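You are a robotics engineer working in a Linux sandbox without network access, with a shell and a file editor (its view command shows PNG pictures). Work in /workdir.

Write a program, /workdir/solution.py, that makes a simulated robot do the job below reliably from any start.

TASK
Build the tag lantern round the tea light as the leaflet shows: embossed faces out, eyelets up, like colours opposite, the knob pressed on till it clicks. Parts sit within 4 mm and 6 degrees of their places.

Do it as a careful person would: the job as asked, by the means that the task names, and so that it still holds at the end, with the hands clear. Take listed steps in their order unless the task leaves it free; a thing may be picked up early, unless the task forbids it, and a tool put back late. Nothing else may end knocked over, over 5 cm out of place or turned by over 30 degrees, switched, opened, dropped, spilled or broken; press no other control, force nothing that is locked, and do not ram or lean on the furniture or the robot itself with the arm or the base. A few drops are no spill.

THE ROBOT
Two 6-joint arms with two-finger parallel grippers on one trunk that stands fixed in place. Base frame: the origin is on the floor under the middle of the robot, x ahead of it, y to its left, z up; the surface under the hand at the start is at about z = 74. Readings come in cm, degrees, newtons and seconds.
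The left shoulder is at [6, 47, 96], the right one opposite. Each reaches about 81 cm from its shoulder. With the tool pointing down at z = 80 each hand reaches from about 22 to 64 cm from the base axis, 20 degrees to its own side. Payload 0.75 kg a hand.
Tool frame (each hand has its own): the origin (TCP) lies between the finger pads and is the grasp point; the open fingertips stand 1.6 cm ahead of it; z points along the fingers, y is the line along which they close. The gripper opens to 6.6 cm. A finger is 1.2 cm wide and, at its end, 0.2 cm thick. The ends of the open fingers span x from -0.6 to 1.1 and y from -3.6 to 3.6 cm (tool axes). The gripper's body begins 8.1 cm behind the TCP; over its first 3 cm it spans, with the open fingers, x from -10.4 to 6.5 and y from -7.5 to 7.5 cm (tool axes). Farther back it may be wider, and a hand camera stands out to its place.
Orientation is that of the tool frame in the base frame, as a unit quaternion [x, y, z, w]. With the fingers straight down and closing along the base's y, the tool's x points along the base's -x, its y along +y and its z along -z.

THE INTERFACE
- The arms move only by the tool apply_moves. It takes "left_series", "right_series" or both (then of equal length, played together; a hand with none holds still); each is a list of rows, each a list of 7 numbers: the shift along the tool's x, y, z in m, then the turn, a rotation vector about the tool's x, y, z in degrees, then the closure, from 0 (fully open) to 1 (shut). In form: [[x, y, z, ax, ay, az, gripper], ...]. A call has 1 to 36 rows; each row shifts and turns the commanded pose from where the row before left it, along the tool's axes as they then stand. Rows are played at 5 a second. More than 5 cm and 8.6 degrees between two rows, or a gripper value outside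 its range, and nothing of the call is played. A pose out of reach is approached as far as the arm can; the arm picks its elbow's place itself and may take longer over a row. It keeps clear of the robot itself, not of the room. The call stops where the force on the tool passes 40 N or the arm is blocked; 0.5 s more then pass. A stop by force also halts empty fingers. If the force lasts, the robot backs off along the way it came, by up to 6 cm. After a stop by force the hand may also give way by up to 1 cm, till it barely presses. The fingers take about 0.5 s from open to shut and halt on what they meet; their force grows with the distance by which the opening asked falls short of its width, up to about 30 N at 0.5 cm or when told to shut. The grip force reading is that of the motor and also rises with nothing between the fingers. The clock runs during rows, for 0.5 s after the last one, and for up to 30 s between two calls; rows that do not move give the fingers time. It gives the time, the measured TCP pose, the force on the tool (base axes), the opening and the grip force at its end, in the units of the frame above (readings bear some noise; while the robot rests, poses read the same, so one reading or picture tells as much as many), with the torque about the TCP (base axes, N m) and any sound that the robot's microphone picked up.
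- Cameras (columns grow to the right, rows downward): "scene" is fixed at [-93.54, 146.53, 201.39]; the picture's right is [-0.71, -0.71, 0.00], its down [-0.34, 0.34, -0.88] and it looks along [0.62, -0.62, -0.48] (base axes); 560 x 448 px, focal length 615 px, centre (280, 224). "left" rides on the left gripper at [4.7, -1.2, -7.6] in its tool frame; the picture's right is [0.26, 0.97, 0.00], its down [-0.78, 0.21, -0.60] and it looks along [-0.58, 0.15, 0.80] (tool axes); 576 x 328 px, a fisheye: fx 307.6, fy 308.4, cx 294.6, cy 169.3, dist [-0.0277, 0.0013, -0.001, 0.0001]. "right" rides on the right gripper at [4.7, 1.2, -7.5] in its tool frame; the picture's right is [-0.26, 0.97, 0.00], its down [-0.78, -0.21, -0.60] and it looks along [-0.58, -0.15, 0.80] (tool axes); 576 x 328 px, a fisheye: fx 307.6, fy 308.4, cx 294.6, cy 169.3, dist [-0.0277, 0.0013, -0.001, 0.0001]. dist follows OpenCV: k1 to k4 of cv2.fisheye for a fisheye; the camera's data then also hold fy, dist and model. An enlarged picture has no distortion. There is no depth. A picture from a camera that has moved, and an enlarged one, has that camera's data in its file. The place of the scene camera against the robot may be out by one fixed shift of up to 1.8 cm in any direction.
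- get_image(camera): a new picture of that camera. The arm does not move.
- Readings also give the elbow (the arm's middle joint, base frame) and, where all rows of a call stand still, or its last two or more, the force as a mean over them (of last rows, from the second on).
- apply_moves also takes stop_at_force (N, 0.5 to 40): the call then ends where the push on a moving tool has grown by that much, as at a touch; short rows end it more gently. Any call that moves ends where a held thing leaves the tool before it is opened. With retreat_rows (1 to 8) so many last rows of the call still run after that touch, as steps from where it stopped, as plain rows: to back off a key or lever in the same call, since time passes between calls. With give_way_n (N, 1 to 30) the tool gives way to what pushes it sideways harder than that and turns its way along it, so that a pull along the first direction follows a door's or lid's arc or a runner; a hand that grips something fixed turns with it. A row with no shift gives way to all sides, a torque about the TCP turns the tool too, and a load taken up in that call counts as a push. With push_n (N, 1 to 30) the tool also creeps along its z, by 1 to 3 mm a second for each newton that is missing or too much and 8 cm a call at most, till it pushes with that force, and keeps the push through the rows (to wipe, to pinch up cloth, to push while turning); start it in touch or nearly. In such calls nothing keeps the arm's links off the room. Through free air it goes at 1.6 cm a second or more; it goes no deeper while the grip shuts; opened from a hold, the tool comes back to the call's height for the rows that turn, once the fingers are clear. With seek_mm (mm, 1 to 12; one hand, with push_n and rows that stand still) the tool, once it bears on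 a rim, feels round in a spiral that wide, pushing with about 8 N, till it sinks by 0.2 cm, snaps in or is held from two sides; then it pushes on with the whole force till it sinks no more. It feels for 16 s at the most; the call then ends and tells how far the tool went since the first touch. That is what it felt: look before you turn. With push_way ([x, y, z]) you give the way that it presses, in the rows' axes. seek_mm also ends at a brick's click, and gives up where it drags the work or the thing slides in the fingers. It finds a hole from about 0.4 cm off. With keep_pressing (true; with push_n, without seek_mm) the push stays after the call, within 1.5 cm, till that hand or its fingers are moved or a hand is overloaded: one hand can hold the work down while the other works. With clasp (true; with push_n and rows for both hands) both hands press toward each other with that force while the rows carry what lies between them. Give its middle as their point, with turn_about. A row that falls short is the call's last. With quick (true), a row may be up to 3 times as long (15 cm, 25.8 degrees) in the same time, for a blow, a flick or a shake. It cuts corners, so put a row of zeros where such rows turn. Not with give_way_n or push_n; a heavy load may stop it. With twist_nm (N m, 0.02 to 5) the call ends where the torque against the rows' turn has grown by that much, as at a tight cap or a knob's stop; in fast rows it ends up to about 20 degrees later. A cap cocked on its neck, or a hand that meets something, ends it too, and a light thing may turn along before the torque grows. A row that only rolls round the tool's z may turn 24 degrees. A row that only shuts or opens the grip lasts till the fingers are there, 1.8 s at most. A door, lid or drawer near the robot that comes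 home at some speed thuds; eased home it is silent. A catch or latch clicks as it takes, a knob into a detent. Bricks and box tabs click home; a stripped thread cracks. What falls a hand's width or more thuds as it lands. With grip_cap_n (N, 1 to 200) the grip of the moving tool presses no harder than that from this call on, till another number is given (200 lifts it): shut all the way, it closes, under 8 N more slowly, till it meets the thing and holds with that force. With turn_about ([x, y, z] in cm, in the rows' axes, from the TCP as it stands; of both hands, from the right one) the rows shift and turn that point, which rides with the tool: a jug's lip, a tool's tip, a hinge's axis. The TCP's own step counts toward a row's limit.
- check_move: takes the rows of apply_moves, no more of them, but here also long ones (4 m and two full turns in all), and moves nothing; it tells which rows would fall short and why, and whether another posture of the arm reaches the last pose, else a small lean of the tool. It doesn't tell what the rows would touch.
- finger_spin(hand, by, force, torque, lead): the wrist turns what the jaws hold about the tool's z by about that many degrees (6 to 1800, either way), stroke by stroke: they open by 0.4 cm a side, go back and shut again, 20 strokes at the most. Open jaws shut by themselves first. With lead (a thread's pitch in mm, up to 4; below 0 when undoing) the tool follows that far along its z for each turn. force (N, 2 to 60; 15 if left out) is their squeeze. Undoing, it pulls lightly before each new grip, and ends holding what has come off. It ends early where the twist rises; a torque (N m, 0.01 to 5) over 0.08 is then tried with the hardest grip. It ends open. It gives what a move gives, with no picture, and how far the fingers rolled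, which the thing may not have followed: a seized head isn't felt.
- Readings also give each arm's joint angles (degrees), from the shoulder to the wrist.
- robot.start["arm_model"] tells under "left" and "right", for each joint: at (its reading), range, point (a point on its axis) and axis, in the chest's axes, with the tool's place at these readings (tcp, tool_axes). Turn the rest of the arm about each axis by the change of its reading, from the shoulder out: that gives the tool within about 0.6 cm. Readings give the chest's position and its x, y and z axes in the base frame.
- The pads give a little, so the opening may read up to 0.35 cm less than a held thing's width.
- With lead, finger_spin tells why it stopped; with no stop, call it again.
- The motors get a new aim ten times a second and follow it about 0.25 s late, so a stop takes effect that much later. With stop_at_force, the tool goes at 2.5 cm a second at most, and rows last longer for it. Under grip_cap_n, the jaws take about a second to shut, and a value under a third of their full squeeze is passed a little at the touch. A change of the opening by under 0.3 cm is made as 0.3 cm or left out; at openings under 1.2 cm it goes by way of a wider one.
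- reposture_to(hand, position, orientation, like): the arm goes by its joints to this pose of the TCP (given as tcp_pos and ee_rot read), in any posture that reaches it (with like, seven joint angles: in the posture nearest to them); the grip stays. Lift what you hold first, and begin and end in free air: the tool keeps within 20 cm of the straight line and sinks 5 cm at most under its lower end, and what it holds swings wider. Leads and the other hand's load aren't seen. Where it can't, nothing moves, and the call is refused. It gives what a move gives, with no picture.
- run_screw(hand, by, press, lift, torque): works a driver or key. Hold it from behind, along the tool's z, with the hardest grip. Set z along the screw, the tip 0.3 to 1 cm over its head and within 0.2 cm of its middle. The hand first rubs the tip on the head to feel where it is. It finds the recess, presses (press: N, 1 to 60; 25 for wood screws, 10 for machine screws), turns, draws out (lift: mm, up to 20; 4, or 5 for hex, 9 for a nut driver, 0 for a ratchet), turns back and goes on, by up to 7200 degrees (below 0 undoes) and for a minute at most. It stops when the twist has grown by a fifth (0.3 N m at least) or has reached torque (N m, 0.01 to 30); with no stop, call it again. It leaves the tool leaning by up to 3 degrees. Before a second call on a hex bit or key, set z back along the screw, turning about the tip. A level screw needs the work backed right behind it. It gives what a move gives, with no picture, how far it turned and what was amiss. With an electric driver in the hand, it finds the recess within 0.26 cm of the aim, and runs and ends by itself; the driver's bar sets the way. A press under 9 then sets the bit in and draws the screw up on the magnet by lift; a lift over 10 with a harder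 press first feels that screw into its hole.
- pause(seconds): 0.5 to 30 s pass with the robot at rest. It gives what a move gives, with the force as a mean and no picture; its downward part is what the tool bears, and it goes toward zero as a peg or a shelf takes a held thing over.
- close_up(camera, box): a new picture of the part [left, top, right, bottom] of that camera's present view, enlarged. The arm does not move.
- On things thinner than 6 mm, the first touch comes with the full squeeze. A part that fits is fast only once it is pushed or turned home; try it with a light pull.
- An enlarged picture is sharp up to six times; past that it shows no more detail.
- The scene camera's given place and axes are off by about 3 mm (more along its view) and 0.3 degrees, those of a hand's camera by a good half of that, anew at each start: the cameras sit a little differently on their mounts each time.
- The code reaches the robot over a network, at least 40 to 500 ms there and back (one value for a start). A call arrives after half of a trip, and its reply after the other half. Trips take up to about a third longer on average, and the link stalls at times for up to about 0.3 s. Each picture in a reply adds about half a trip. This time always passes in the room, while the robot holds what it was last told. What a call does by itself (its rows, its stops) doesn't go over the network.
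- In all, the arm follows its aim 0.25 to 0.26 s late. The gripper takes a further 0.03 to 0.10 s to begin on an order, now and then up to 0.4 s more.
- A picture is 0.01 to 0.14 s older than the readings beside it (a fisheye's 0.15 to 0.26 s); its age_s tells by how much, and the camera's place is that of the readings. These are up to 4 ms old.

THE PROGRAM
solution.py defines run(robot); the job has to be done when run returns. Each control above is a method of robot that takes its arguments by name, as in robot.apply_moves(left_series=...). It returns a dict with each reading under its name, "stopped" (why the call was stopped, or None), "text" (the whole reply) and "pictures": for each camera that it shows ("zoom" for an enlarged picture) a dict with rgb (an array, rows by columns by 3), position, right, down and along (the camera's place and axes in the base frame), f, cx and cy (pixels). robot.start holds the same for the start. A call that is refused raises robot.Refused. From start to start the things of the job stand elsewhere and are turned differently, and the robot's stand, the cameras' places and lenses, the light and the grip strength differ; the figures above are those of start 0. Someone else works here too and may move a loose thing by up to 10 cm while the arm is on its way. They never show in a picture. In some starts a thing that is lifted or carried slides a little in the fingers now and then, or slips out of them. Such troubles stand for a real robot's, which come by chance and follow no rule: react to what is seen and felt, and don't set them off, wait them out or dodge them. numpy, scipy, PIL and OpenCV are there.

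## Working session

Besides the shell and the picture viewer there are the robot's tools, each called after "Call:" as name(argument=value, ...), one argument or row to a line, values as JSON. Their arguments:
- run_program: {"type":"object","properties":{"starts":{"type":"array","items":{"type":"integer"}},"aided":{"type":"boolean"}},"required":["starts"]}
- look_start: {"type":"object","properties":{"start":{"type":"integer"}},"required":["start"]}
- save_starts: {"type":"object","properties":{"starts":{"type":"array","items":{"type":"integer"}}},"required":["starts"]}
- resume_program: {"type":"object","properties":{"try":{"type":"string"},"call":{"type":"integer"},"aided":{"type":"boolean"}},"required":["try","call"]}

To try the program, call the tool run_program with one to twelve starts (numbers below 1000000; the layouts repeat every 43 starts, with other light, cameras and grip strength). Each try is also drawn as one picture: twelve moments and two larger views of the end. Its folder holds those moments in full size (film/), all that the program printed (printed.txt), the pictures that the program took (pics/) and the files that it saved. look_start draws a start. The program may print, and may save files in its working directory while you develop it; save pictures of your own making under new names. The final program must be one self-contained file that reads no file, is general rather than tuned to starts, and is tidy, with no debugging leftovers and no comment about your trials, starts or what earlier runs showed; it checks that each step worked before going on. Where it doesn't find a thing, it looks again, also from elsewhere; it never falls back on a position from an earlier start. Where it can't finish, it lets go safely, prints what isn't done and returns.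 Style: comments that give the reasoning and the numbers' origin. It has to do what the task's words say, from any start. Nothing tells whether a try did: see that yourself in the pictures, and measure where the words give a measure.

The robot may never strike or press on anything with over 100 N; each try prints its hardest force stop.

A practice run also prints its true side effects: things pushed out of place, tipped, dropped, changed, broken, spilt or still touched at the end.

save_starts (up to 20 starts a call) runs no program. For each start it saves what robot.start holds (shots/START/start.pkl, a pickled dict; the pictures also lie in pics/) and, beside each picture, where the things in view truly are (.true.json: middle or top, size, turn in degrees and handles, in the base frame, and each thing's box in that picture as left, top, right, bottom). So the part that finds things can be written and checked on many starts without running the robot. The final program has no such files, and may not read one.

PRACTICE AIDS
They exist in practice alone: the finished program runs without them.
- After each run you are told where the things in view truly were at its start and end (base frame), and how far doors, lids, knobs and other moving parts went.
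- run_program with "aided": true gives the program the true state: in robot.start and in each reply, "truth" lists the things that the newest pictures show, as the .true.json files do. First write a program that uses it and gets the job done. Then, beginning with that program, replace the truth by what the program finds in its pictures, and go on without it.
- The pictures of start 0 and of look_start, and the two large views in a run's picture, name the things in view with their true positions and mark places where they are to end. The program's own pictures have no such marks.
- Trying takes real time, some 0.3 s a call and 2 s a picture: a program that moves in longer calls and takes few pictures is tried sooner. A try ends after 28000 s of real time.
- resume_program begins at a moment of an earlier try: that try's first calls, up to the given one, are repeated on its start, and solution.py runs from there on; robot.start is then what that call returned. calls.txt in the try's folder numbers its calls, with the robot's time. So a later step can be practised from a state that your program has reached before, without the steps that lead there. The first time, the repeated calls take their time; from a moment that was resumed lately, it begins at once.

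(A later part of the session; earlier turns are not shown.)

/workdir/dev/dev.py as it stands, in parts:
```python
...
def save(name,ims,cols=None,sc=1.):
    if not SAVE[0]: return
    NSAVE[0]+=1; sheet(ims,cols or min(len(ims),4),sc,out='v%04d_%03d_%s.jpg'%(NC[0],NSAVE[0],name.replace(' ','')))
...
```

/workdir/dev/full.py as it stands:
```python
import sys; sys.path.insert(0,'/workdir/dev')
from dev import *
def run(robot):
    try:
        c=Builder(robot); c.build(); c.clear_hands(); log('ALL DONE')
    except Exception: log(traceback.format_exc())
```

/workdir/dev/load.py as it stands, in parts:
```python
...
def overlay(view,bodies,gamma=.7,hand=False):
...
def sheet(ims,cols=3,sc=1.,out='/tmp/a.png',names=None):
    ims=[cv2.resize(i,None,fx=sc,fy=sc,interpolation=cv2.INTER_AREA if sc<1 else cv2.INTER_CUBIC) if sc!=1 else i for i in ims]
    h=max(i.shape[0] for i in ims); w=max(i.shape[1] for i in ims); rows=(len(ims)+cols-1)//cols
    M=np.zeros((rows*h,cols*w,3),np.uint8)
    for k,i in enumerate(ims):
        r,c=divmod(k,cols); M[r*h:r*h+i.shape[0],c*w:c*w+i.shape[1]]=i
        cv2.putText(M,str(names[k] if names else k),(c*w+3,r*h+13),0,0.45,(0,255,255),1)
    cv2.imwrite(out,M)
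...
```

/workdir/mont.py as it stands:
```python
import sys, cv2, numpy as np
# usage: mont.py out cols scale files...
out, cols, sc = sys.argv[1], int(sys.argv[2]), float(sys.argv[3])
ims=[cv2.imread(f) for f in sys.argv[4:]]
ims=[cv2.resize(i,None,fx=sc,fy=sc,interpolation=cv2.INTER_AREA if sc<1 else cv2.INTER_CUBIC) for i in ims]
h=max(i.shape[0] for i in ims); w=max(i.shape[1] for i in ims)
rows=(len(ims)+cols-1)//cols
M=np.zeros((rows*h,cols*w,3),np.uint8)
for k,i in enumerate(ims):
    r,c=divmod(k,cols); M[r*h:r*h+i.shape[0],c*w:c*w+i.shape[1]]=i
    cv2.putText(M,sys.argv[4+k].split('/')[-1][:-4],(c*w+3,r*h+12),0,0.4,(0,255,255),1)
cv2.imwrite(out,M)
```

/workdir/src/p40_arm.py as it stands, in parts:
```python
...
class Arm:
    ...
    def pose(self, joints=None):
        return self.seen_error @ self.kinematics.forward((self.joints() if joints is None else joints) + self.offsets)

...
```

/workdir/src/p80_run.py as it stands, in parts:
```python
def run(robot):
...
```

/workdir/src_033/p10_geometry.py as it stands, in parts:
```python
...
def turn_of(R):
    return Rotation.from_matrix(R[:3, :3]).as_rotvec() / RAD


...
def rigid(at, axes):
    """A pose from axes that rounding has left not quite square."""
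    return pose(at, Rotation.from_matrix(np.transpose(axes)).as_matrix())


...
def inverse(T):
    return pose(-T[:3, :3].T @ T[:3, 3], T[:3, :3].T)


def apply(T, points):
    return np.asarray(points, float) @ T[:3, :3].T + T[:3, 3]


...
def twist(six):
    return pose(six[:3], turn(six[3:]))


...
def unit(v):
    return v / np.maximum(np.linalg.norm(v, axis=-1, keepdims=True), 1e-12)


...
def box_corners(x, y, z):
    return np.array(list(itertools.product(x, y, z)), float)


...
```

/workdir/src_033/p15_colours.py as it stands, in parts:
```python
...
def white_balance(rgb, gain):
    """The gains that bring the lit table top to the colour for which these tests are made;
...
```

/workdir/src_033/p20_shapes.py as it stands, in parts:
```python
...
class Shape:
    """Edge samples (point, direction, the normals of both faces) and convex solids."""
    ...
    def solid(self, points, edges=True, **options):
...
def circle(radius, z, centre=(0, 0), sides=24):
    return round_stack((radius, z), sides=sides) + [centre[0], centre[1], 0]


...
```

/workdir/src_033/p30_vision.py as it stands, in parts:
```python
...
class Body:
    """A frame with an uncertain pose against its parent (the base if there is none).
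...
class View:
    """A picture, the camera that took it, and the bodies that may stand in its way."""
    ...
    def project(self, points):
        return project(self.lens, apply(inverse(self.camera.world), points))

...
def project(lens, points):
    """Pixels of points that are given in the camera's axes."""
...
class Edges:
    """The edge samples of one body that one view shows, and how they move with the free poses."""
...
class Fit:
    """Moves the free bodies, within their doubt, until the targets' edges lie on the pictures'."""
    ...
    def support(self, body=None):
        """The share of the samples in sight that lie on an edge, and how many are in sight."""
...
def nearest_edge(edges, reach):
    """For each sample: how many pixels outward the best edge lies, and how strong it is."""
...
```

```bash
cd /workdir && sed -n '420,534p' runs/034_start29/calls.txt | awk '{printf "%s:%s ",$1,substr($4,1,5)}'; echo; ls runs/034_start29/pics | grep png | tail -82 | tr '\n' ' '
```

```text
420:apply 421:apply 422:apply 423:apply 424:close 425:close 426:apply 427:apply 428:apply 429:get_i 430:close 431:apply 432:apply 433:apply 434:apply 435:close 436:close 437:close 438:close 439:apply 440:apply 441:apply 442:apply 443:apply 444:close 445:close 446:close 447:close 448:apply 449:apply 450:apply 451:apply 452:apply 453:close 454:close 455:close 456:close 457:apply 458:apply 459:apply 460:apply 461:apply 462:close 463:close 464:close 465:close 466:apply 467:apply 468:apply 469:apply 470:apply 471:close 472:close 473:close 474:close 475:apply 476:apply 477:apply 478:apply 479:apply 480:close 481:close 482:close 483:close 484:apply 485:apply 486:apply 487:apply 488:apply 489:close 490:close 491:close 492:close 493:apply 494:apply 495:apply 496:apply 497:apply 498:close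 499:close 500:close 501:close 502:apply 503:apply 504:apply 505:apply 506:apply 507:close 508:close 509:close 510:close 511:apply 512:apply 513:apply 514:apply 515:apply 516:close 517:close 518:close 519:close 520:apply 521:apply 522:apply 523:apply 524:apply 525:close 526:close 527:close 528:close 529:apply 530:apply 531:apply 532:apply 533:apply 534:apply 
361_zoom.png 362_zoom.png 363_zoom.png 364_zoom.png 374_zoom.png 375_zoom.png 376_zoom.png 377_zoom.png 381_zoom.png 382_zoom.png 383_zoom.png 384_zoom.png 387_zoom.png 388_zoom.png 389_zoom.png 390_zoom.png 415_zoom.png 416_zoom.png 417_zoom.png 418_zoom.png 422_zoom.png 423_zoom.png 424_zoom.png 425_zoom.png 430_zoom.png 432_zoom.png 440_zoom.png 441_zoom.png 442_zoom.png 443_zoom.png 446_zoom.png 447_zoom.png 448_zoom.png 449_zoom.png 469_zoom.png 470_zoom.png 474_left.png 475_zoom.png 481_zoom.png 482_zoom.png 483_zoom.png 484_zoom.png 490_zoom.png 491_zoom.png 492_zoom.png 493_zoom.png 500_zoom.png 501_zoom.png 502_zoom.png 503_zoom.png 509_zoom.png 510_zoom.png 511_zoom.png 512_zoom.png 519_zoom.png 520_zoom.png 521_zoom.png 522_zoom.png 528_zoom.png 529_zoom.png 530_zoom.png 531_zoom.png 538_zoom.png 539_zoom.png 540_zoom.png 541_zoom.png 547_zoom.png 548_zoom.png 549_zoom.png 550_zoom.png 557_zoom.png 558_zoom.png 559_zoom.png 560_zoom.png 566_zoom.png 567_zoom.png 568_zoom.png 569_zoom.png 575_zoom.png 576_zoom.png 577_zoom.png 578_zoom.png 
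```

```bash
cd /workdir && P=runs/034_start29/pics; python mont.py j.png 4 0.55 $P/{446,447,448,449,469,470,474_left,475,481,482,483,484}*.png
```

```text
(no output)
```

View /workdir/j.png

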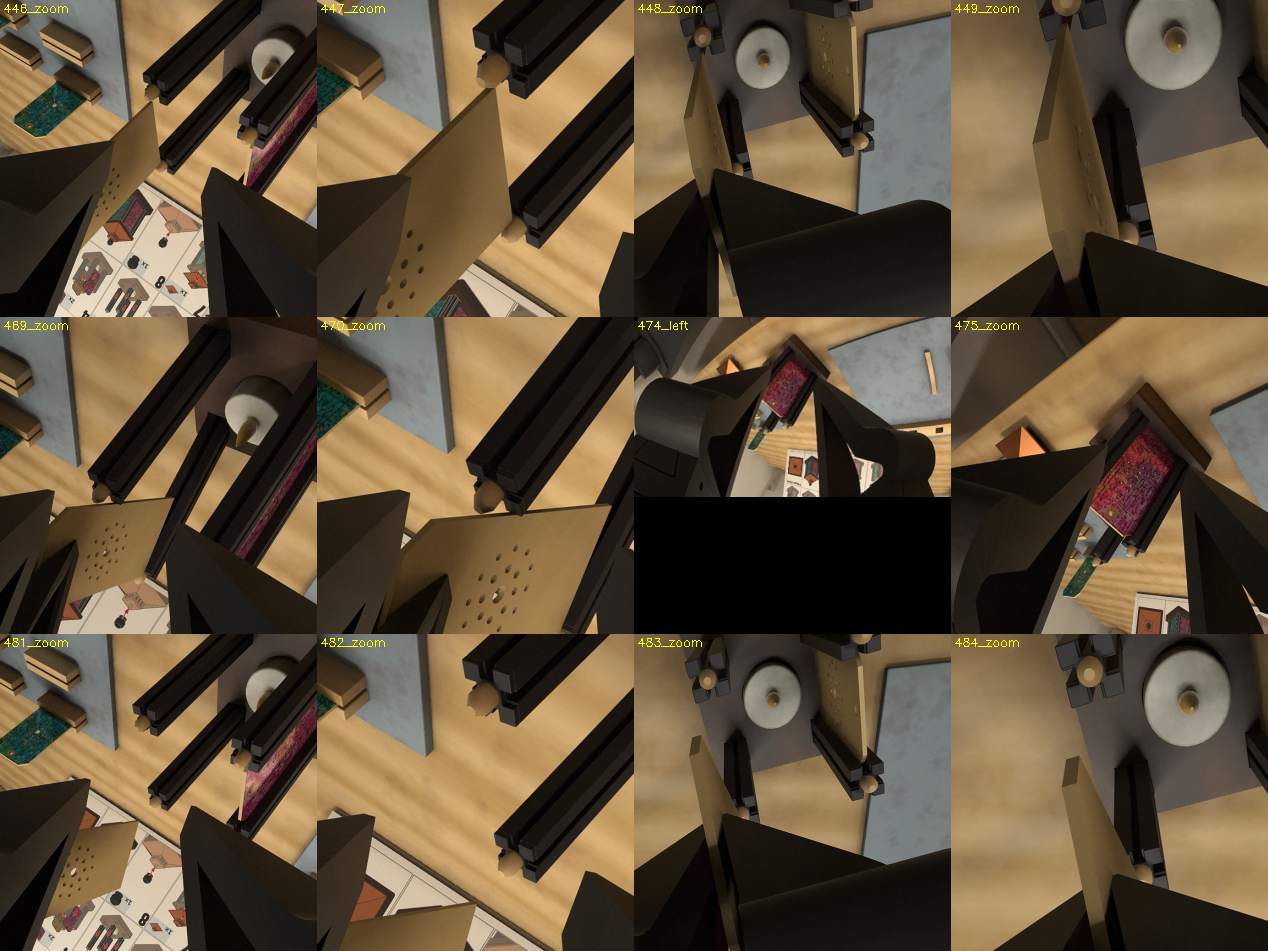

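```bash
cd /workdir && cp dev/full.py solution.py
```

```text
(no output)
```

Call:
run_program(
  starts=[27,28,29],
  aided=true,
)

```text
start 27: the program ran to its end; ended at 708 s after 388 calls; force stops 0; side effects: none; picture: runs/035_start27/film.png
truly, at the start (base frame, cm): lantern foot middle [40.5, -0.3, 75.1], turned -148.0 degrees; battery tea light middle [36.8, 15.9, 76.6], turned -101.0 degrees; grooved post middle [53.4, 34.0, 81.5], turned -86.0 degrees; grooved post middle [53.8, 28.1, 81.5], turned -86.0 degrees; grooved post middle [54.3, 22.1, 81.5], turned -86.0 degrees; grooved post middle [54.8, 16.1, 81.5], turned -86.0 degrees; pink pierced tag middle [46.1, -22.7, 80.2], turned -89.0 degrees; teal pierced tag middle [46.2, -33.7, 80.2], turned -89.0 degrees; pink pierced tag middle [52.2, -33.7, 80.2], turned -89.0 degrees; teal pierced tag middle [52.1, -22.7, 80.2], turned -89.0 degrees; lantern top frame middle [42.3, 34.7, 75.8], turned 10.0 degrees; copper roof middle [31.9, -14.0, 77.1], turned -59.0 degrees; roof knob middle [47.9, -43.2, 75.1], turned -122.0 degrees; lantern tag board middle [42.2, -28.3, 75.5], turned -89.0 degrees; lantern post board middle [45.6, 24.4, 75.1], turned -86.0 degrees
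truly, at the end (base frame, cm): lantern foot middle [40.7, -0.5, 75.1], turned -149.0 degrees; battery tea light middle [40.7, -0.6, 77.5], turned -130.0 degrees; grooved post middle [36.4, 0.5, 81.3], turned -149.0 degrees; grooved post middle [41.8, 3.8, 81.3], turned -149.0 degrees; grooved post middle [39.6, -4.9, 81.3], turned -149.0 degrees; grooved post middle [45.0, -1.6, 81.3], turned -148.0 degrees; pink pierced tag middle [46.1, -22.8, 80.2], turned -90.0 degrees; teal pierced tag middle [46.2, -33.7, 80.2], turned -90.0 degrees; pink pierced tag middle [38.0, -2.1, 81.6], turned -58.0 degrees; teal pierced tag middle [52.1, -22.7, 80.2], turned -90.0 degrees; lantern top frame middle [41.9, 34.6, 75.8], turned 10.0 degrees; copper roof middle [31.9, -13.9, 77.1], turned -59.0 degrees; roof knob middle [47.9, -43.2, 75.1], turned -122.0 degrees; lantern tag board middle [42.1, -28.3, 75.5], turned -90.0 degrees; lantern post board middle [45.2, 24.3, 75.1], turned -86.0 degrees; lantern leaflet middle [79.3, 1.6, 87.3], turned -103.0 degrees
foot: the foot isn't where it should be; looking again
foot: the foot isn't where it should be; looking again
foot: the foot isn't where it should be; looking again
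foot: the foot isn't where it should be; looking again
foot: the foot isn't where it should be; looking again
tag: no grip on the tag is free and within reach; trying again
tag: no grip on the tag is free and within reach; trying again
tag: no grip on the tag is free and within reach; trying again
tag: the right arm can't reach [ 38.  -2. 102.]; trying again
tag: the right arm can't reach [ 38.  -2. 102.]; trying again
tag: the right arm can't reach [ 38.  -2. 102.]; trying again
tag: the right arm can't reach [ 38.  -2. 102.]; trying again
tag: the right arm can't reach [ 38.  -2. 102.]; trying again
tag: the right arm can't reach [ 38.  -2. 102.]; trying again
tag: the right arm can't reach [ 38.  -2. 102.]; trying again
tag: the right arm can't reach [ 38.  -2. 102.]; trying again
tag: the right arm can't reach [ 38.  -2. 102.]; trying again

start 28: the program ran to its end; ended at 702 s after 422 calls; force stops 0; side effects: lantern tag is still touched; picture: runs/035_start28/film.png
truly, at the start (base frame, cm): lantern foot middle [48.1, 2.7, 75.1], turned 140.0 degrees; battery tea light middle [44.3, 21.6, 76.6], turned -73.0 degrees; grooved post middle [53.5, 35.5, 81.5], turned -90.0 degrees; grooved post middle [53.5, 29.5, 81.5], turned -90.0 degrees; grooved post middle [53.5, 23.5, 81.5], turned -90.0 degrees; grooved post middle [53.5, 17.5, 81.5], turned -90.0 degrees; pink pierced tag middle [46.1, -20.8, 80.2], turned -79.0 degrees; teal pierced tag middle [48.2, -31.6, 80.2], turned -79.0 degrees; pink pierced tag middle [54.1, -30.5, 80.2], turned -79.0 degrees; teal pierced tag middle [52.0, -19.7, 80.2], turned -79.0 degrees; lantern top frame middle [42.6, 32.1, 76.1], turned 59.0 degrees; copper roof middle [35.7, -14.6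, 77.4], turned 137.0 degrees; roof knob middle [49.9, -38.5, 75.9], turned -44.0 degrees; lantern tag board middle [43.2, -26.9, 75.5], turned -79.0 degrees; lantern post board middle [45.0, 26.5, 75.1], turned -90.0 degrees
truly, at the end (base frame, cm): lantern foot middle [34.5, -3.0, 75.1], turned 98.0 degrees; battery tea light middle [34.6, -3.0, 77.5], turned -63.0 degrees; grooved post middle [31.0, -0.3, 81.3], turned 8.0 degrees; grooved post middle [37.2, 0.6, 81.3], turned -172.0 degrees; grooved post middle [31.9, -6.6, 81.3], turned -172.0 degrees; grooved post middle [38.1, -5.7, 81.3], turned -172.0 degrees; pink pierced tag middle [45.2, -20.9, 106.9], turned -79.0 degrees; teal pierced tag middle [47.8, -31.7, 80.2], turned -80.0 degrees; pink pierced tag middle [31.5, -3.4, 81.6], turned -82.0 degrees; teal pierced tag middle [51.8, -19.8, 80.2], turned -80.0 degrees; lantern top frame middle [42.2, 32.1, 76.1], turned 59.0 degrees; copper roof middle [35.6, -14.5, 77.3], turned 136.0 degrees; lantern post board middle [44.5, 26.5, 75.1], turned -90.0 degrees; lantern tag board middle [42.9, -27.0, 75.5], turned -80.0 degrees
tag: the right arm can't reach [ 38.  -2. 100.]; trying again
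tag: the right arm can't reach [ 38.  -2. 100.]; trying again
tag: the right arm can't reach [ 38.  -2. 100.]; trying again
tag: the right arm can't reach [ 38.  -2. 100.]; trying again
tag: the right arm can't reach [ 38.  -2. 100.]; trying again
tag: the right arm can't reach [ 38.  -2. 100.]; trying again
tag: the right arm can't reach [ 38.  -2. 100.]; trying again
tag: the right arm can't reach [ 38.  -2. 100.]; trying again
tag: the right arm can't reach [ 38.  -2. 100.]; trying again
tag: the right arm can't reach [ 45. -20. 113.]; trying again
tag: the right arm can't reach [ 45. -20. 113.]; trying again
tag: the right arm can't reach [ 45. -20. 113.]; trying again

start 29: the program ran to its end; ended at 1249 s after 821 calls; force stops 0; side effects: none; picture: runs/035_start29/film.png
truly, at the start (base frame, cm): lantern foot middle [39.1, -8.3, 75.1], turned -149.0 degrees; battery tea light middle [44.4, 2.9, 76.6], turned 143.0 degrees; grooved post middle [55.0, 25.2, 81.5], turned -85.0 degrees; grooved post middle [55.6, 19.2, 81.5], turned -85.0 degrees; grooved post middle [56.1, 13.2, 81.5], turned -85.0 degrees; grooved post middle [56.6, 7.3, 81.5], turned -85.0 degrees; pink pierced tag middle [47.4, -31.3, 80.2], turned -87.0 degrees; teal pierced tag middle [48.1, -42.2, 80.2], turned -87.0 degrees; pink pierced tag middle [54.1, -41.9, 80.2], turned -87.0 degrees; teal pierced tag middle [53.4, -30.9, 80.2], turned -87.0 degrees; lantern top frame middle [41.1, 26.8, 75.8], turned 16.0 degrees; copper roof middle [32.4, -26.5, 77.5], turned -178.0 degrees; roof knob middle [38.4, -52.9, 75.1], turned 154.0 degrees; lantern tag board middle [43.8, -37.0, 75.5], turned -87.0 degrees; inking leaflet middle [68.1, 81.0, 85.3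], turned -90.0 degrees
truly, at the end (base frame, cm): lantern foot middle [35.1, -6.3, 75.1], turned -169.0 degrees; battery tea light middle [35.1, -6.3, 77.5], turned 75.0 degrees; grooved post middle [31.4, -3.8, 81.3], turned -169.0 degrees; grooved post middle [37.6, -2.6, 81.3], turned -169.0 degrees; grooved post middle [32.6, -10.0, 81.3], turned -169.0 degrees; grooved post middle [38.8, -8.8, 81.3], turned -169.0 degrees; pink pierced tag middle [35.7, -9.4, 81.6], turned 11.0 degrees; teal pierced tag middle [32.0, -6.9, 81.6], turned -79.0 degrees; lantern top frame middle [35.1, -6.3, 87.7], turned 101.0 degrees; copper roof middle [35.2, -6.4, 90.0], turned -169.0 degrees; roof knob middle [35.2, -6.4, 92.9], turned 154.0 degrees; lantern tag board middle [43.6, -37.0, 75.5], turned -87.0 degrees; lantern post board middle [46.9, 15.7, 75.1], turned -85.0 degrees
```

```bash
cd /workdir && grep -v "examine\|touchy\|settled" runs/035_start27/log.txt | head -40 | cut -c1-200; ls runs/035_start27 | grep -v "^cp_" | head -60 | tr '\n' ' '; echo; echo ==28; grep "place \|foot \[\|plan.*foot\|plan.*tag\|RECOVER\|!!" runs/035_start28/log.txt | cut -c1-230 | head -20
```

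```text
  20   20s offsets [ 1.65  1.19 -0.91 -4.46  0.91  1.87] [ 0.41  1.   -0.36 -1.82  1.44 -2.39] misfit 1.4 foot at [40.03 -0.58 75.1 ] yaw 32 tilt 0.0 | err [-0.47 -0.28  0.  ] yaw -0 true tilt 0
  37   34s board [0.92, 0.8, 0.89, 0.87] post at [54.76 15.9  81.53] yaw -176 tilt 0.0 | err [-0.04 -0.2   0.03] yaw 0 true tilt 0 post at [53.39 33.85 81.52] yaw -176 tilt 0.0 | err [-0.01 -0.15  0.0
  40   36s board [0.32, 0.68, 0.42, 0.5] tag at [ 45.77 -33.76  80.23] yaw -180 tilt 0.0 | err [-0.43 -0.06  0.03] yaw -1 true tilt 90 tag at [ 51.68 -22.71  80.23] yaw -180 tilt 0.0 | err [-0.42 -0.0
  45   42s inspect True [  0.96 520.  ] frame at [42.34 34.38 75.78] yaw 9 tilt 7.4 | err [ 0.04 -0.32 -0.02] yaw -1 true tilt 7
  50   47s inspect True [  0.9 106. ] tea light at [36.56 15.38 76.46] yaw 1 tilt 0.5 | err [-0.24 -0.52 -0.14] yaw 12 true tilt 0
  55   52s inspect True [  0.87 520.  ] roof at [ 31.46 -14.41  77.15] yaw 30 tilt 13.1 | err [-0.44 -0.41  0.05] yaw -1 true tilt 13
  55   52s place [37. -3.] -5 False
  55   52s plan right foot pick lean 0 toward 0 x [-0.85 -0.53  0.  ] seat lean 0 toward 0 x [-1.    0.09  0.  ] [37.  -3.  76.2] tilt 0 q [50. 55. 55.  2. 68. 21.] [52. 43. 77.  2. 57. 60.]
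  62   56s   at grip [  0.93 347.  ] foot at [39.86 -0.53 75.09] yaw 32 tilt 0.1 | err [-0.64 -0.23 -0.01] yaw -0 true tilt 0
  68   60s foot [  0.91 247.  ] foot at [39.92 -0.54 75.1 ] yaw 32 tilt 0.0 | err [-0.58 -0.24  0.  ] yaw -0 true tilt 0
  68   60s place [35. -3.] -5 False
  68   60s plan right foot pick lean 0 toward 43 x [-0.85 -0.53 -0.  ] seat lean 0 toward -46 x [-1.    0.09  0.  ] [35.  -3.  76.2] tilt 0 q [50. 55. 55.  2. 68. 21.] [54. 41. 81.  2. 55. 62.]
  75   64s   at grip [  0.94 350.  ] foot at [39.77 -0.53 75.09] yaw 32 tilt 0.2 | err [-0.73 -0.23 -0.01] yaw -0 true tilt 0
  83   68s foot [  0.92 255.  ] foot at [39.96 -0.58 75.1 ] yaw 32 tilt 0.0 | err [-0.54 -0.18  0.  ] yaw 0 true tilt 0
  83   68s place [37. -3.] -5 False
  83   69s plan right foot pick lean 0 toward -53 x [-0.85 -0.53 -0.  ] seat lean 0 toward -180 x [-1.    0.09 -0.  ] [37.  -3.  76.2] tilt 0 q [50. 55. 55.  2. 68. 21.] [52. 43. 77.  2. 57. 60.]
  90   73s   at grip [  0.94 346.  ] foot at [39.8  -0.6  75.09] yaw 32 tilt 0.3 | err [-0.7  -0.2  -0.01] yaw 0 true tilt 0
  97   77s foot [  0.89 241.  ] foot at [39.94 -0.69 75.1 ] yaw 32 tilt 0.0 | err [-0.56 -0.29  0.  ] yaw 0 true tilt 0
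  97   77s place [35. -2.] -5 False
  97   77s plan right foot pick lean 0 toward 91 x [-0.85 -0.53 -0.  ] seat lean 0 toward -155 x [-1.    0.09 -0.  ] [35.  -2.  76.2] tilt 0 q [50. 55. 55.  2. 68. 21.] [55. 43. 79.  2. 57. 63.]
 104   81s   at grip [  0.94 344.  ] foot at [39.78 -0.65 75.09] yaw 32 tilt 0.1 | err [-0.72 -0.25 -0.01] yaw 0 true tilt 0
 112   85s foot [  0.92 252.  ] foot at [39.96 -0.63 75.1 ] yaw 32 tilt 0.0 | err [-0.54 -0.23  0.  ] yaw 0 true tilt 0
 112   85s place [35. -2.] -5 False
 112   85s plan right foot pick lean 0 toward 72 x [-0.85 -0.53 -0.  ] seat lean 0 toward 93 x [-1.    0.09 -0.  ] [35.  -2.  76.2] tilt 0 q [50. 55. 55.  2. 68. 21.] [55. 43. 79.  2. 57. 63.]
 119   89s   at grip [  0.93 345.  ] foot at [39.79 -0.61 75.09] yaw 32 tilt 0.2 | err [-0.71 -0.21 -0.01] yaw 0 true tilt 0
 133   94s foot [  0.92 260.  ] foot at [39.96 -0.62 75.1 ] yaw 32 tilt 0.0 | err [-0.54 -0.22  0.  ] yaw 0 true tilt 0
 134   96s plan left tea light pick lean 15 toward 0 x [-0.97 -0.02 -0.25] seat lean 15 toward -28 x [-0.85  0.45 -0.26] [39.96 -0.62 75.7 ] tilt 0 q [ 50.  28. 108. -15.  35.  66.] [55. 48. 68. -5. 5
 140   99s   at grip [  0.96 108.  ] tea light at [36.55 15.42 76.45] yaw 0 tilt 0.4 | err [-0.25 -0.48 -0.15] yaw 11 true tilt 0
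 142  100s took [  0.22 108.  ] open 3.65 F [-0.5, 1.6, 0.7] tea light at [36.67 15.39 76.5 ] yaw 0 tilt 0.3 | err [-0.23 -0.31 -0.1 ] yaw 11 true tilt 1
 149  108s   side 0.87 foot at [39.78 -0.82 75.1 ] yaw 32 tilt 0.0 | err [-0.72 -0.42  0.  ] yaw 0 true tilt 0
 151  109s   measure rel [-0.   -0.02  1.27] [-0.5  0.1  0.2] sup [0.87, 0.65] pads [ 0.08 -0.12 -0.03] [ 0.9  0.  -0.3] tops []
 154  112s   side 0.94 foot at [39.83 -0.8  75.1 ] yaw 32 tilt 0.0 | err [-0.67 -0.4   0.  ] yaw 0 true tilt 0
 156  113s   measure rel [0.11 0.29 0.24] [ 1.1 -9.1 -0. ] sup [0.94, 0.65] pads [ 0.05 -0.14 -0.04] [ 0.7  0.7 -0.2] tops []
 169  121s   side 0.93 foot at [39.93 -0.78 75.1 ] yaw 32 tilt 0.0 | err [-0.57 -0.38  0.  ] yaw 0 true tilt 0
 171  122s confirm True [ 0.1  -0.01  0.08] [ 0.6  0.4 -1.4] [  0.79 198.  ] tea light at [40.02 -0.86 77.58] yaw -29 tilt 0.7 | err [-0.58 -0.36  0.08] yaw 10 true tilt 0
 171  122s == checkpoint 02
 171  122s plan left post pick lean 20 toward 4 x [-0.94 -0.07 -0.34] seat lean 20 toward -58 x [-0.5   0.79 -0.34] [44.28 -1.76 74.6 ] tilt 0 q [ 35.  44.  71. -13.  50.  49.] [ 49.  50.  60.   7.  4
 172  123s plan left post pick lean 20 toward 4 x [-0.94 -0.07 -0.34] seat lean 20 toward -58 x [-0.5   0.79 -0.34] [44.28 -1.76 74.6 ] tilt 0 q [ 35.  44.  71. -13.  50.  49.] [ 49.  50.  60.   7.  4
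 178  127s   at grip [  0.88 455.  ] post at [54.55 15.82 81.52] yaw -176 tilt 0.1 | err [-0.25 -0.28  0.02] yaw 0 true tilt 0
 182  128s took [  0.78 455.  ] open 1.51 F [-0.6, 0.5, 0.1] post at [54.47 15.82 81.54] yaw -176 tilt 0.3 | err [-0.33 -0.18  0.04] yaw -1 true tilt 0
calls.txt fail_373_plan.pkl fail_376_plan.pkl fail_379_plan.pkl film film.png kd.npy log.txt moves.txt pics printed.txt solution.py v0004_001_ex_foot.jpg v0007_002_ex_foot.jpg v0010_003_ex_foot.jpg v0014_004_ex_foot.jpg v0017_005_ex_foot.jpg v0020_006_ex_foot.jpg v0027_007_over.jpg v0034_008_over.jpg v0037_009_board.jpg v0040_010_board.jpg v0043_011_ex_frame.jpg v0045_012_in_frame.jpg v0048_013_ex_tealight.jpg v0050_014_in_tealight.jpg v0053_015_ex_roof.jpg v0055_016_in_roof.jpg v0062_017_take.jpg v0075_018_take.jpg v0090_019_take.jpg v0104_020_take.jpg v0119_021_take.jpg v0140_022_take.jpg v0151_023_m_tealight.jpg v0156_024_m_tealight.jpg v0171_025_c_tealight.jpg v0178_026_take.jpg v0191_027_m_post.jpg v0196_028_m_post.jpg v0211_029_c_post.jpg v0218_030_take.jpg v0228_031_m_post.jpg v0233_032_m_post.jpg v0248_033_c_post.jpg v0255_034_take.jpg v0271_035_m_post.jpg v0276_036_m_post.jpg v0291_037_c_post.jpg v0298_038_take.jpg v0310_039_m_post.jpg v0315_040_m_post.jpg v0326_041_c_post.jpg v0333_042_take.jpg v0345_043_m_tag.jpg v0351_044_m_tag.jpg v0365_045_m_tag.jpg v0372_046_c_tag.jpg 
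==28
   4    5s   examine foot [48.5  0.5] share 0.97
   7    9s   examine foot [47.5  3. ] share 0.95
  10   13s   examine foot [47.   3.5] share 0.94
  14   17s   examine foot [47.   1.5] share 0.93
  17   20s   examine foot [48.  4.] share 0.95
  20   23s   examine foot [47.5  3.5] share 0.93
  59   56s place [35. -2.] 10 False
  59   56s plan right foot pick lean 30 toward 50 x [-0.55 -0.67 -0.5 ] seat lean 30 toward 10 x [-0.85 -0.15 -0.5 ] [35.  -2.  76.2] tilt 0 q [45. 55. 61.  5. 36. -5.] [ 63.  37.  98. -43.  37.  90.]
  81   69s foot [  0.96 260.  ] foot at [34.31 -2.49 75.1 ] yaw 8 tilt 0.0 | err [-0.19  0.51 -0.  ] yaw 0 true tilt 0
  81   69s place [34.31 -2.49] 8 True
 281  224s plan right tag pick lean 0 toward 124 x [ 0.2  -0.98 -0.  ] seat lean 0 toward 161 x [ 0.15 -0.99 -0.  ] [31.37 -2.92 76.2 ] tilt 0 q [ 18.  39.  72.   2.  71. -81.] [ 58.  36.  73.   2.  72. -38.]
 393  310s plan right tag pick lean 0 toward 130 x [-0.19  0.98  0.  ] seat lean 0 toward 156 x [ 0.15 -0.99 -0.  ] [37.54 -1.74 76.2 ] tilt 0 q [ 32.  33.  82.   2.  67. 113.] [ 53.  46.  56.   2.  80. -43.]
 406  318s !! travel the right arm can't reach [ 38.  -2. 100.]
 406  318s !! RECOVER tag Trouble("the right arm can't reach [ 38.  -2. 100.]") ['fit:207', 'place:229', 'insert:286', 'travel:76']
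 408  319s plan right tag pick lean 1 toward -143 x [-0.19  0.98 -0.01] seat lean 0 toward 156 x [ 0.15 -0.99 -0.  ] [37.54 -1.74 76.2 ] tilt 0 q [ 32.  28.  78.   2.  77. 113.] [ 53.  46.  56.   2.  80. -43.]
 408  319s !! travel the right arm can't reach [ 38.  -2. 100.]
 408  319s !! RECOVER tag Trouble("the right arm can't reach [ 38.  -2. 100.]") ['fit:207', 'place:229', 'insert:286', 'travel:76']
 410  320s plan right tag pick lean 1 toward -146 x [-0.19  0.98 -0.01] seat lean 0 toward 156 x [ 0.15 -0.99 -0.  ] [37.54 -1.74 76.2 ] tilt 0 q [ 32.  27.  75.   2.  82. 113.] [ 53.  46.  56.   2.  80. -43.]
 410  320s !! travel the right arm can't reach [ 38.  -2. 100.]
 410  320s !! RECOVER tag Trouble("the right arm can't reach [ 38.  -2. 100.]") ['fit:207', 'place:229', 'insert:286', 'travel:76']
```

```bash
cd /workdir && sed -n 1,200p runs/035_start27/moves.txt | awk '$1>=56 && $1<=66' | cut -c1-220; grep -h "took.*foot" runs/03[23]_start*/log.txt | cut -c1-150 | awk '{print $7,$8}' | tr '\n' ' '; python mont.py j.png 2 0.6 runs/035_start27/v0062_017_take.jpg
```

```text
56 apply_moves left 3 {} t 146.3 [31.68, 39.44, 105.08] q [13.2, -18.3, 0.0, 110.9, 4.3, 85.9, -6.7] F [-3.4, 2.3, -2.8] op 6.6  []
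57 apply_moves right 2 {} t 147.8 [25.56, -17.66, 89.29] q [59.0, -0.7, 0.0, 126.7, -7.5, 38.6, 31.1] F [1.4, 2.3, -0.6] op 4.9  []
58 apply_moves right 29 {} t 154.4 [42.0, -2.91, 84.1] q [50.1, 50.5, 0.0, 51.8, 1.8, 75.8, 20.8] F [-8.3, -8.2, 0.3] op 4.9  []
60 apply_moves right 4 {} t 156.6 [41.95, -2.91, 80.79] q [50.2, 52.4, 0.0, 54.8, 2.0, 70.5, 20.8] F [1.9, 1.4, 2.1] op 4.9  []
62 apply_moves right 3 {} t 158.7 [41.84, -2.86, 78.15] q [50.3, 54.8, 0.0, 55.4, 1.9, 67.7, 20.8] F [0.0, 0.8, 1.7] op 4.9  []
63 apply_moves right 2 {} t 160.3 [41.69, -2.84, 78.04] q [50.4, 54.9, 0.0, 55.4, 1.9, 67.8, 20.9] F [-1.2, -3.5, 3.1] op 0.0  []
64 apply_moves right 2 {} t 161.8 [41.73, -2.94, 78.05] q [50.4, 54.9, 0.0, 55.4, 1.7, 68.0, 20.9] F [-5.0, -6.3, 3.4] op 1.5  []
65 apply_moves right 6 {} t 163.9 [41.55, -3.28, 80.84] q [50.4, 52.4, 0.0, 54.6, 1.5, 72.3, 20.9] F [1.0, 0.5, -2.7] op 1.5  []
66 apply_moves right 18 {} t 168.5 [34.74, -7.68, 91.05] q [55.1, 19.8, 0.0, 93.6, -3.9, 50.9, -22.9] F [3.8, 7.0, -0.6] op 1.5  []
] open ] open ] open ] open ] open ] open ] open ] open ] open ] open ] open ] open ] open ] open ] open ] open ] open ] open ] open ] open ] open ] open ] open ] open 
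```

View /workdir/runs/035_start27/v0062_017_take.jpg

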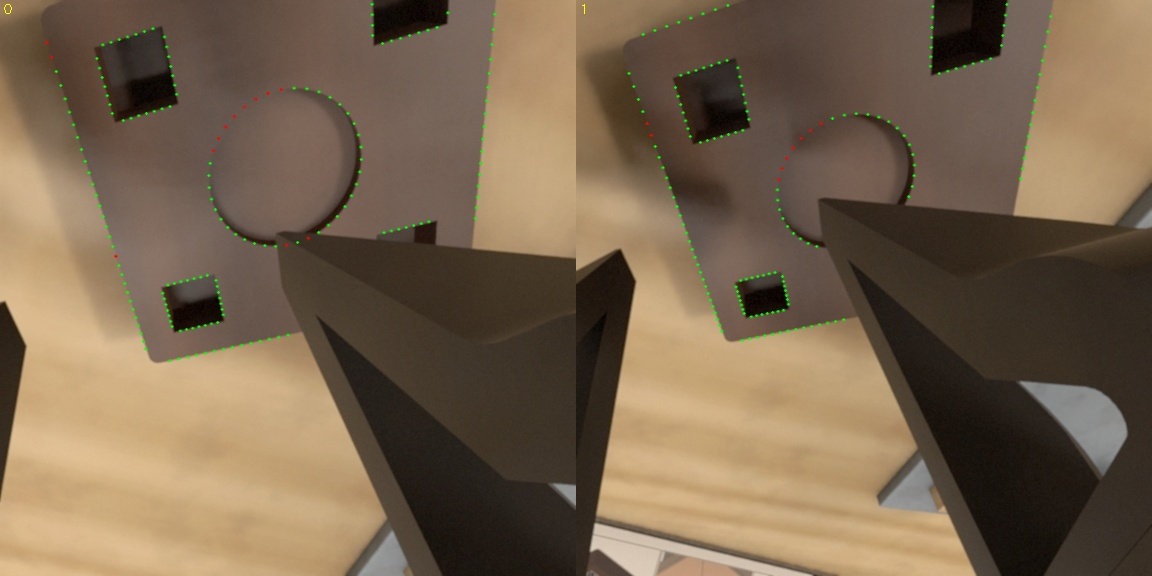

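```bash
cd /workdir/dev && cat load.py | head -60; ls ../shots | tr '\n' ' '; cat > m1.py <<'E'
from load import *
ims=[]
for s in (27,0,8,15):
    st=pickle.load(open(f'/workdir/shots/{s}/start.pkl','rb'))
    for side in ('right',):
        p=st['pictures'][side]; T=pose(st[side+'_tcp_pos'],Rotation.from_quat(st[side+'_ee_rot']).as_matrix())
        C=rigid(p['position'],[p[a] for a in ('right','down','along')]); M=inverse(T)@C; o=st[side+'_opening']
        print(s,side,M[:3,3].round(2),turn_of(M).round(2),p['f'],p['cx'],p['cy'],o)
        im=cv2.resize(np.ascontiguousarray(p['rgb'][...,::-1]),None,fx=6,fy=6,interpolation=cv2.INTER_CUBIC)
        for sg in (1,-1):
            pts=np.array([[x,sg*(o/2+y),1.6] for x in (-.6,.6) for y in (0,.2)])
            px=project({k:v for k,v in p.items() if k!='rgb'},apply(inverse(M),pts))
            c=(px.mean(0)*6).astype(int); t=im.copy()
            for q in px: cv2.circle(t,(int(q[0]*6),int(q[1]*6)),3,(0,255,0),-1)
            ims.append(t[c[1]-130:c[1]+170,c[0]-150:c[0]+150])
cv2.imwrite('/workdir/j.png',np.vstack([np.hstack(ims[:4]),np.hstack(ims[4:])]))
E
python m1.py
```

```text
import glob,pickle,sys,time
for _f in sorted(glob.glob('/workdir/src/p*.py')): exec(compile(open(_f).read(),_f,'exec'))
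np.set_printoptions(precision=2,suppress=True,linewidth=170)
def overlay(view,bodies,gamma=.7,hand=False):
    im=(np.clip(view.rgb[:,:,::-1]/255,0,1)**gamma*255).astype('u1').copy()
    for b in bodies:
        e=Edges(view,b,bodies,[],most=600)
        if not e.count: continue
        m,w=nearest_edge(e,3)
        for u,mm,ww in zip(e.pixels,m,w):
            col=(0,255,0) if abs(mm)<1.6 and ww>.25 else (0,0,255)
            cv2.circle(im,(int((u[0]-.5)*16),int((u[1]-.5)*16)),13,col,-1,cv2.LINE_AA,4)
    if hand:
        for b in view.blockers:
            for c in (b.shape.corners[:32],b.shape.corners[32:64]) if len(b.shape.corners)>100 and b.name in('left','right') else ():
                P=apply(b.world,c); H=ConvexHull(c)
                S=np.vstack([P[s[i]]+np.linspace(0,1,30)[:,None]*(P[s[(i+1)%3]]-P[s[i]]) for s in H.simplices for i in range(3)])
                S=S[(S-view.camera.at)@view.camera.world[:3,2]>.3]
                for u in view.project(S):
                    if abs(u).max()<2000: cv2.circle(im,(int(u[0]),int(u[1])),1,(255,255,0),-1)
    return im
def sheet(ims,cols=3,sc=1.,out='/tmp/a.png',names=None):
    ims=[cv2.resize(i,None,fx=sc,fy=sc,interpolation=cv2.INTER_AREA if sc<1 else cv2.INTER_CUBIC) if sc!=1 else i for i in ims]
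    h=max(i.shape[0] for i in ims); w=max(i.shape[1] for i in ims); rows=(len(ims)+cols-1)//cols
    M=np.zeros((rows*h,cols*w,3),np.uint8)
    for k,i in enumerate(ims):
        r,c=divmod(k,cols); M[r*h:r*h+i.shape[0],c*w:c*w+i.shape[1]]=i
        cv2.putText(M,str(names[k] if names else k),(c*w+3,r*h+13),0,0.45,(0,255,255),1)
    cv2.imwrite(out,M)
def campose(p): return pose(p['position'],np.array([p['right'],p['down'],p['along']]).T)
0 1 10 11 12 13 14 15 16 17 18 19 2 20 21 22 23 24 25 26 27 28 29 3 30 31 4 5 6 7 8 9 27 right [ 4.73  1.25 -7.6 ] [-25.57 -33.43 101.  ] 307.6 294.6 169.3 6.6
0 right [ 4.71  1.22 -7.58] [-25.86 -33.36 100.81] 307.6 294.6 169.3 6.59
8 right [ 4.67  1.23 -7.61] [-25.64 -33.43 100.8 ] 307.6 294.6 169.3 6.59
15 right [ 4.75  1.29 -7.6 ] [-25.82 -33.38 100.9 ] 307.6 294.6 169.3 6.6
```

View /workdir/j.png

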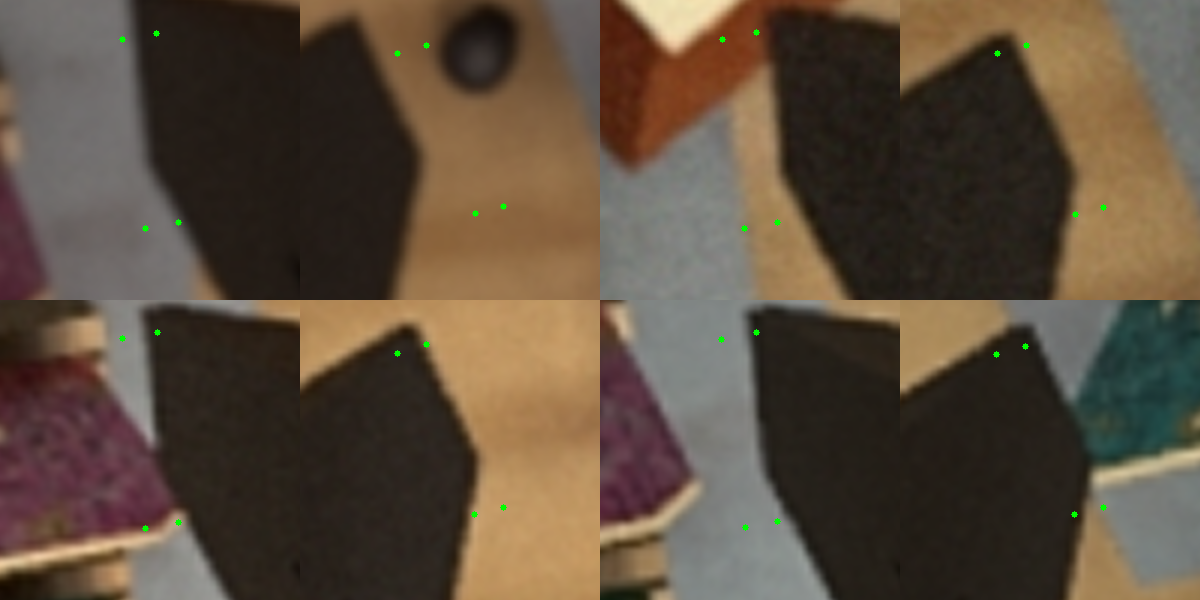

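```bash
cd /workdir/dev && cat > m2.py <<'E'
from load import *
def fingers(o,P):
    x0,x1,y0,t,X0,X1,Y0,Y1=P; sh=Shape(is_black)
    for sg in (1,-1):
        f=np.vstack([box_corners((x0,x1),(y0,y0+t),(1.6,)),box_corners((X0,X1),(Y0,Y1),(-1.4,))])
        sh.solid((f+[0,o/2,0])*[1,sg,1],smooth=True,step=0.08)
    sh.samples=sh.samples[sh.samples[:,2]>-1.3]
    return sh
P=[-0.2,0.75,0.05,0.15,-1.4,1.9,0.2,1.3]
data=[]
for s in range(32):
    st=pickle.load(open(f'/workdir/shots/{s}/start.pkl','rb'))
    for side in ('left','right'):
        p=st['pictures'][side]; T=pose(st[side+'_tcp_pos'],Rotation.from_quat(st[side+'_ee_rot']).as_matrix())
        M=inverse(T)@rigid(p['position'],[p[a] for a in ('right','down','along')]); data.append((s,side,p,M,st[side+'_opening']))
def fit(d,P):
    s,side,p,M,o=d; cam=Body(M,doubt=(.2,.2,.35,.2,.2,.2)); b=Body(np.eye(4),fingers(o,P)); v=View(p,cam,gain=white_balance(p['rgb'],np.ones(3)))
    F=Fit([v],[b],[cam]).run(); return v,b,F
def lines(o,P):
    x0,x1,y0,t,X0,X1,Y0,Y1=P; L=[]
    for sg in (1,-1):
        c=lambda x,y,z:np.array([x,sg*(o/2+y),z])
        L+=[(c(x0,y0,1.6),c(x1,y0,1.6)),(c(x0,y0,1.6),c(X0,Y0,-1.4)),(c(x1,y0+t,1.6),c(X1,Y1,-1.4))]
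    return L
if __name__=='__main__':
    ims=[]
    for d in data[:4]+data[54:56]:
        v,b,F=fit(d,P); print(d[0],d[1],F.support(),(inverse(d[3])@v.camera.T)[:3,3]); ims.append(overlay(v,[b])[20:230,60:520])
    sheet(ims,2,1.4,out='/workdir/j.png')
E
python m2.py
```

```text
0 left (0.34255143710139074, 178) [-0.04  0.01  0.06]
0 right (0.37864916292498596, 178) [-0.08  0.01  0.35]
1 left (0.38202247191011235, 178) [ 0.14  0.11 -0.07]
1 right (0.3539325842696629, 178) [ 0.05 -0.33  0.11]
27 left (0.4074556982078428, 178) [ 0.17  0.07 -0.04]
27 right (0.3258426966292135, 178) [ 0.16 -0.    0.47]
```

View /workdir/j.png

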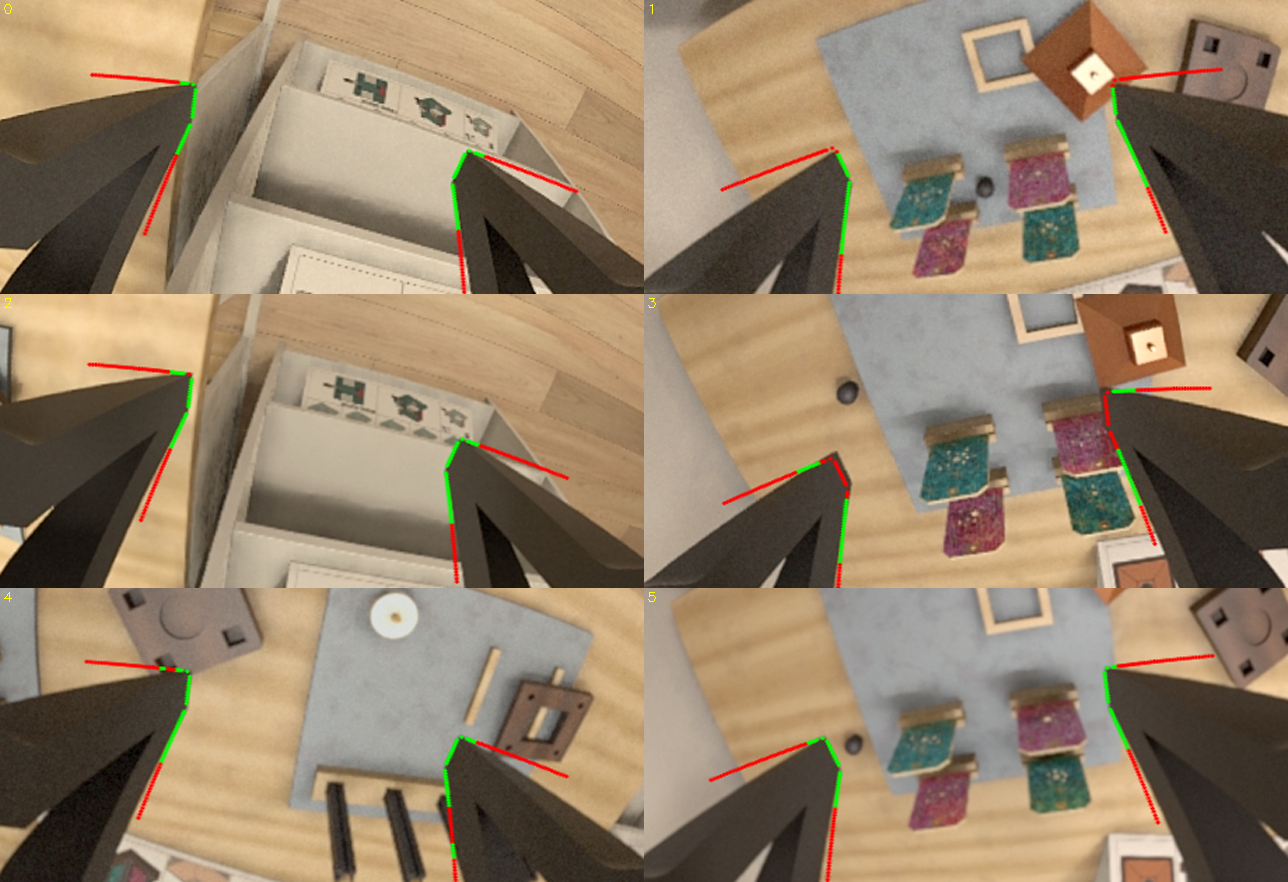

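```bash
cd /workdir/dev && cat > m3.py <<'E'
from m2 import *
from scipy.sparse import lil_matrix
P=np.array([-0.2,0.75,0.05,0.15,-1.4,1.3,0.35,1.3]); P0=P.copy()
SP=np.array([.17,.17,.3,.17,.17,.17])
for it in range(4):
    obs=[]; E=[]
    for d in data:
        v,b,F=fit(d,P); e=Edges(v,b,[b],[]); m,w=nearest_edge(e,8 if it<2 else 3); k=w>.3
        px=(e.pixels+m[:,None]*e.normal)[k]; pts=e.points[k]
        L=lines(d[4],P); dist=np.array([np.linalg.norm(np.cross(pts-a,unit(c-a)),axis=1) for a,c in L]); idx=dist.argmin(0); ok=dist.min(0)<.02
        rays=v.rays(px)@v.camera.T[:3,:3]; obs.append((rays[ok],idx[ok])); g=inverse(d[3])@v.camera.T; E.append(np.r_[g[:3,3],turn_of(g)])
    def res(x):
        r=[(x[:8]-P0)/[1,1,.1,.05,1,1,.5,.5]]
        for d,(rays,idx),e in zip(data,obs,x[8:].reshape(-1,6)):
            C=inverse(d[3]@twist(e)); N=np.array([unit(np.cross(apply(C,a),apply(C,c))) for a,c in lines(d[4],x[:8])])
            r+=[(rays*N[idx]).sum(1)*307/1.0,e/SP]
        return np.concatenate(r)
    n=len(res(np.r_[P,np.ravel(E)])); S=lil_matrix((n,8+6*len(data))); S[:,:8]=1; row=8
    for i,(rays,idx) in enumerate(obs): S[row:row+len(idx)+6,8+6*i:14+6*i]=1; row+=len(idx)+6
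    f=least_squares(res,np.r_[P,np.ravel(E)],jac_sparsity=S,loss='soft_l1',max_nfev=25); P=f.x[:8]; E=f.x[8:].reshape(-1,6)
    print(P.round(3),'rms',np.sqrt(np.median(f.fun**2)).round(3),'mean L',E[::2].mean(0),'R',E[1::2].mean(0),'sd',E.std(0))
np.save('fingerP.npy',P)
print([ (d[0],d[1][0],round(fit(d,P)[2].support()[0],2)) for d in data if fit(d,P)[2].support()[0]<.93])
print(E[54:56])
E
time python m3.py
```

```text
[-0.16  0.79 -0.01  0.3  -1.25  1.42  0.29  1.51] rms 0.075 mean L [ 0.03  0.04 -0.01 -0.02 -0.03 -0.  ] R [-0.02 -0.04  0.01  0.02 -0.02 -0.01] sd [0.11 0.12 0.22 0.07 0.07 0.12]
[-0.16  0.79 -0.01  0.3  -1.24  1.42  0.29  1.51] rms 0.069 mean L [ 0.03  0.04 -0.   -0.02 -0.03  0.  ] R [-0.02 -0.04  0.01  0.02 -0.03  0.01] sd [0.12 0.12 0.22 0.08 0.07 0.12]
[-0.16  0.8  -0.01  0.28 -1.24  1.43  0.29  1.5 ] rms 0.061 mean L [ 0.02  0.04 -0.   -0.02 -0.01 -0.  ] R [-0.03 -0.04  0.01  0.02 -0.01  0.  ] sd [0.11 0.12 0.22 0.06 0.05 0.12]
[-0.16  0.8  -0.01  0.28 -1.24  1.42  0.29  1.5 ] rms 0.061 mean L [ 0.02  0.04 -0.   -0.01 -0.01 -0.01] R [-0.03 -0.04  0.01  0.01 -0.01  0.  ] sd [0.11 0.12 0.22 0.06 0.05 0.11]
[(27, 'l', 0.88)]
[[ 0.19 -0.02  0.04 -0.04 -0.07 -0.06]
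 [ 0.13 -0.12  0.61 -0.03  0.13 -0.3 ]]
real	0m16.218s
user	0m29.037s
sys	0m0.116s
```

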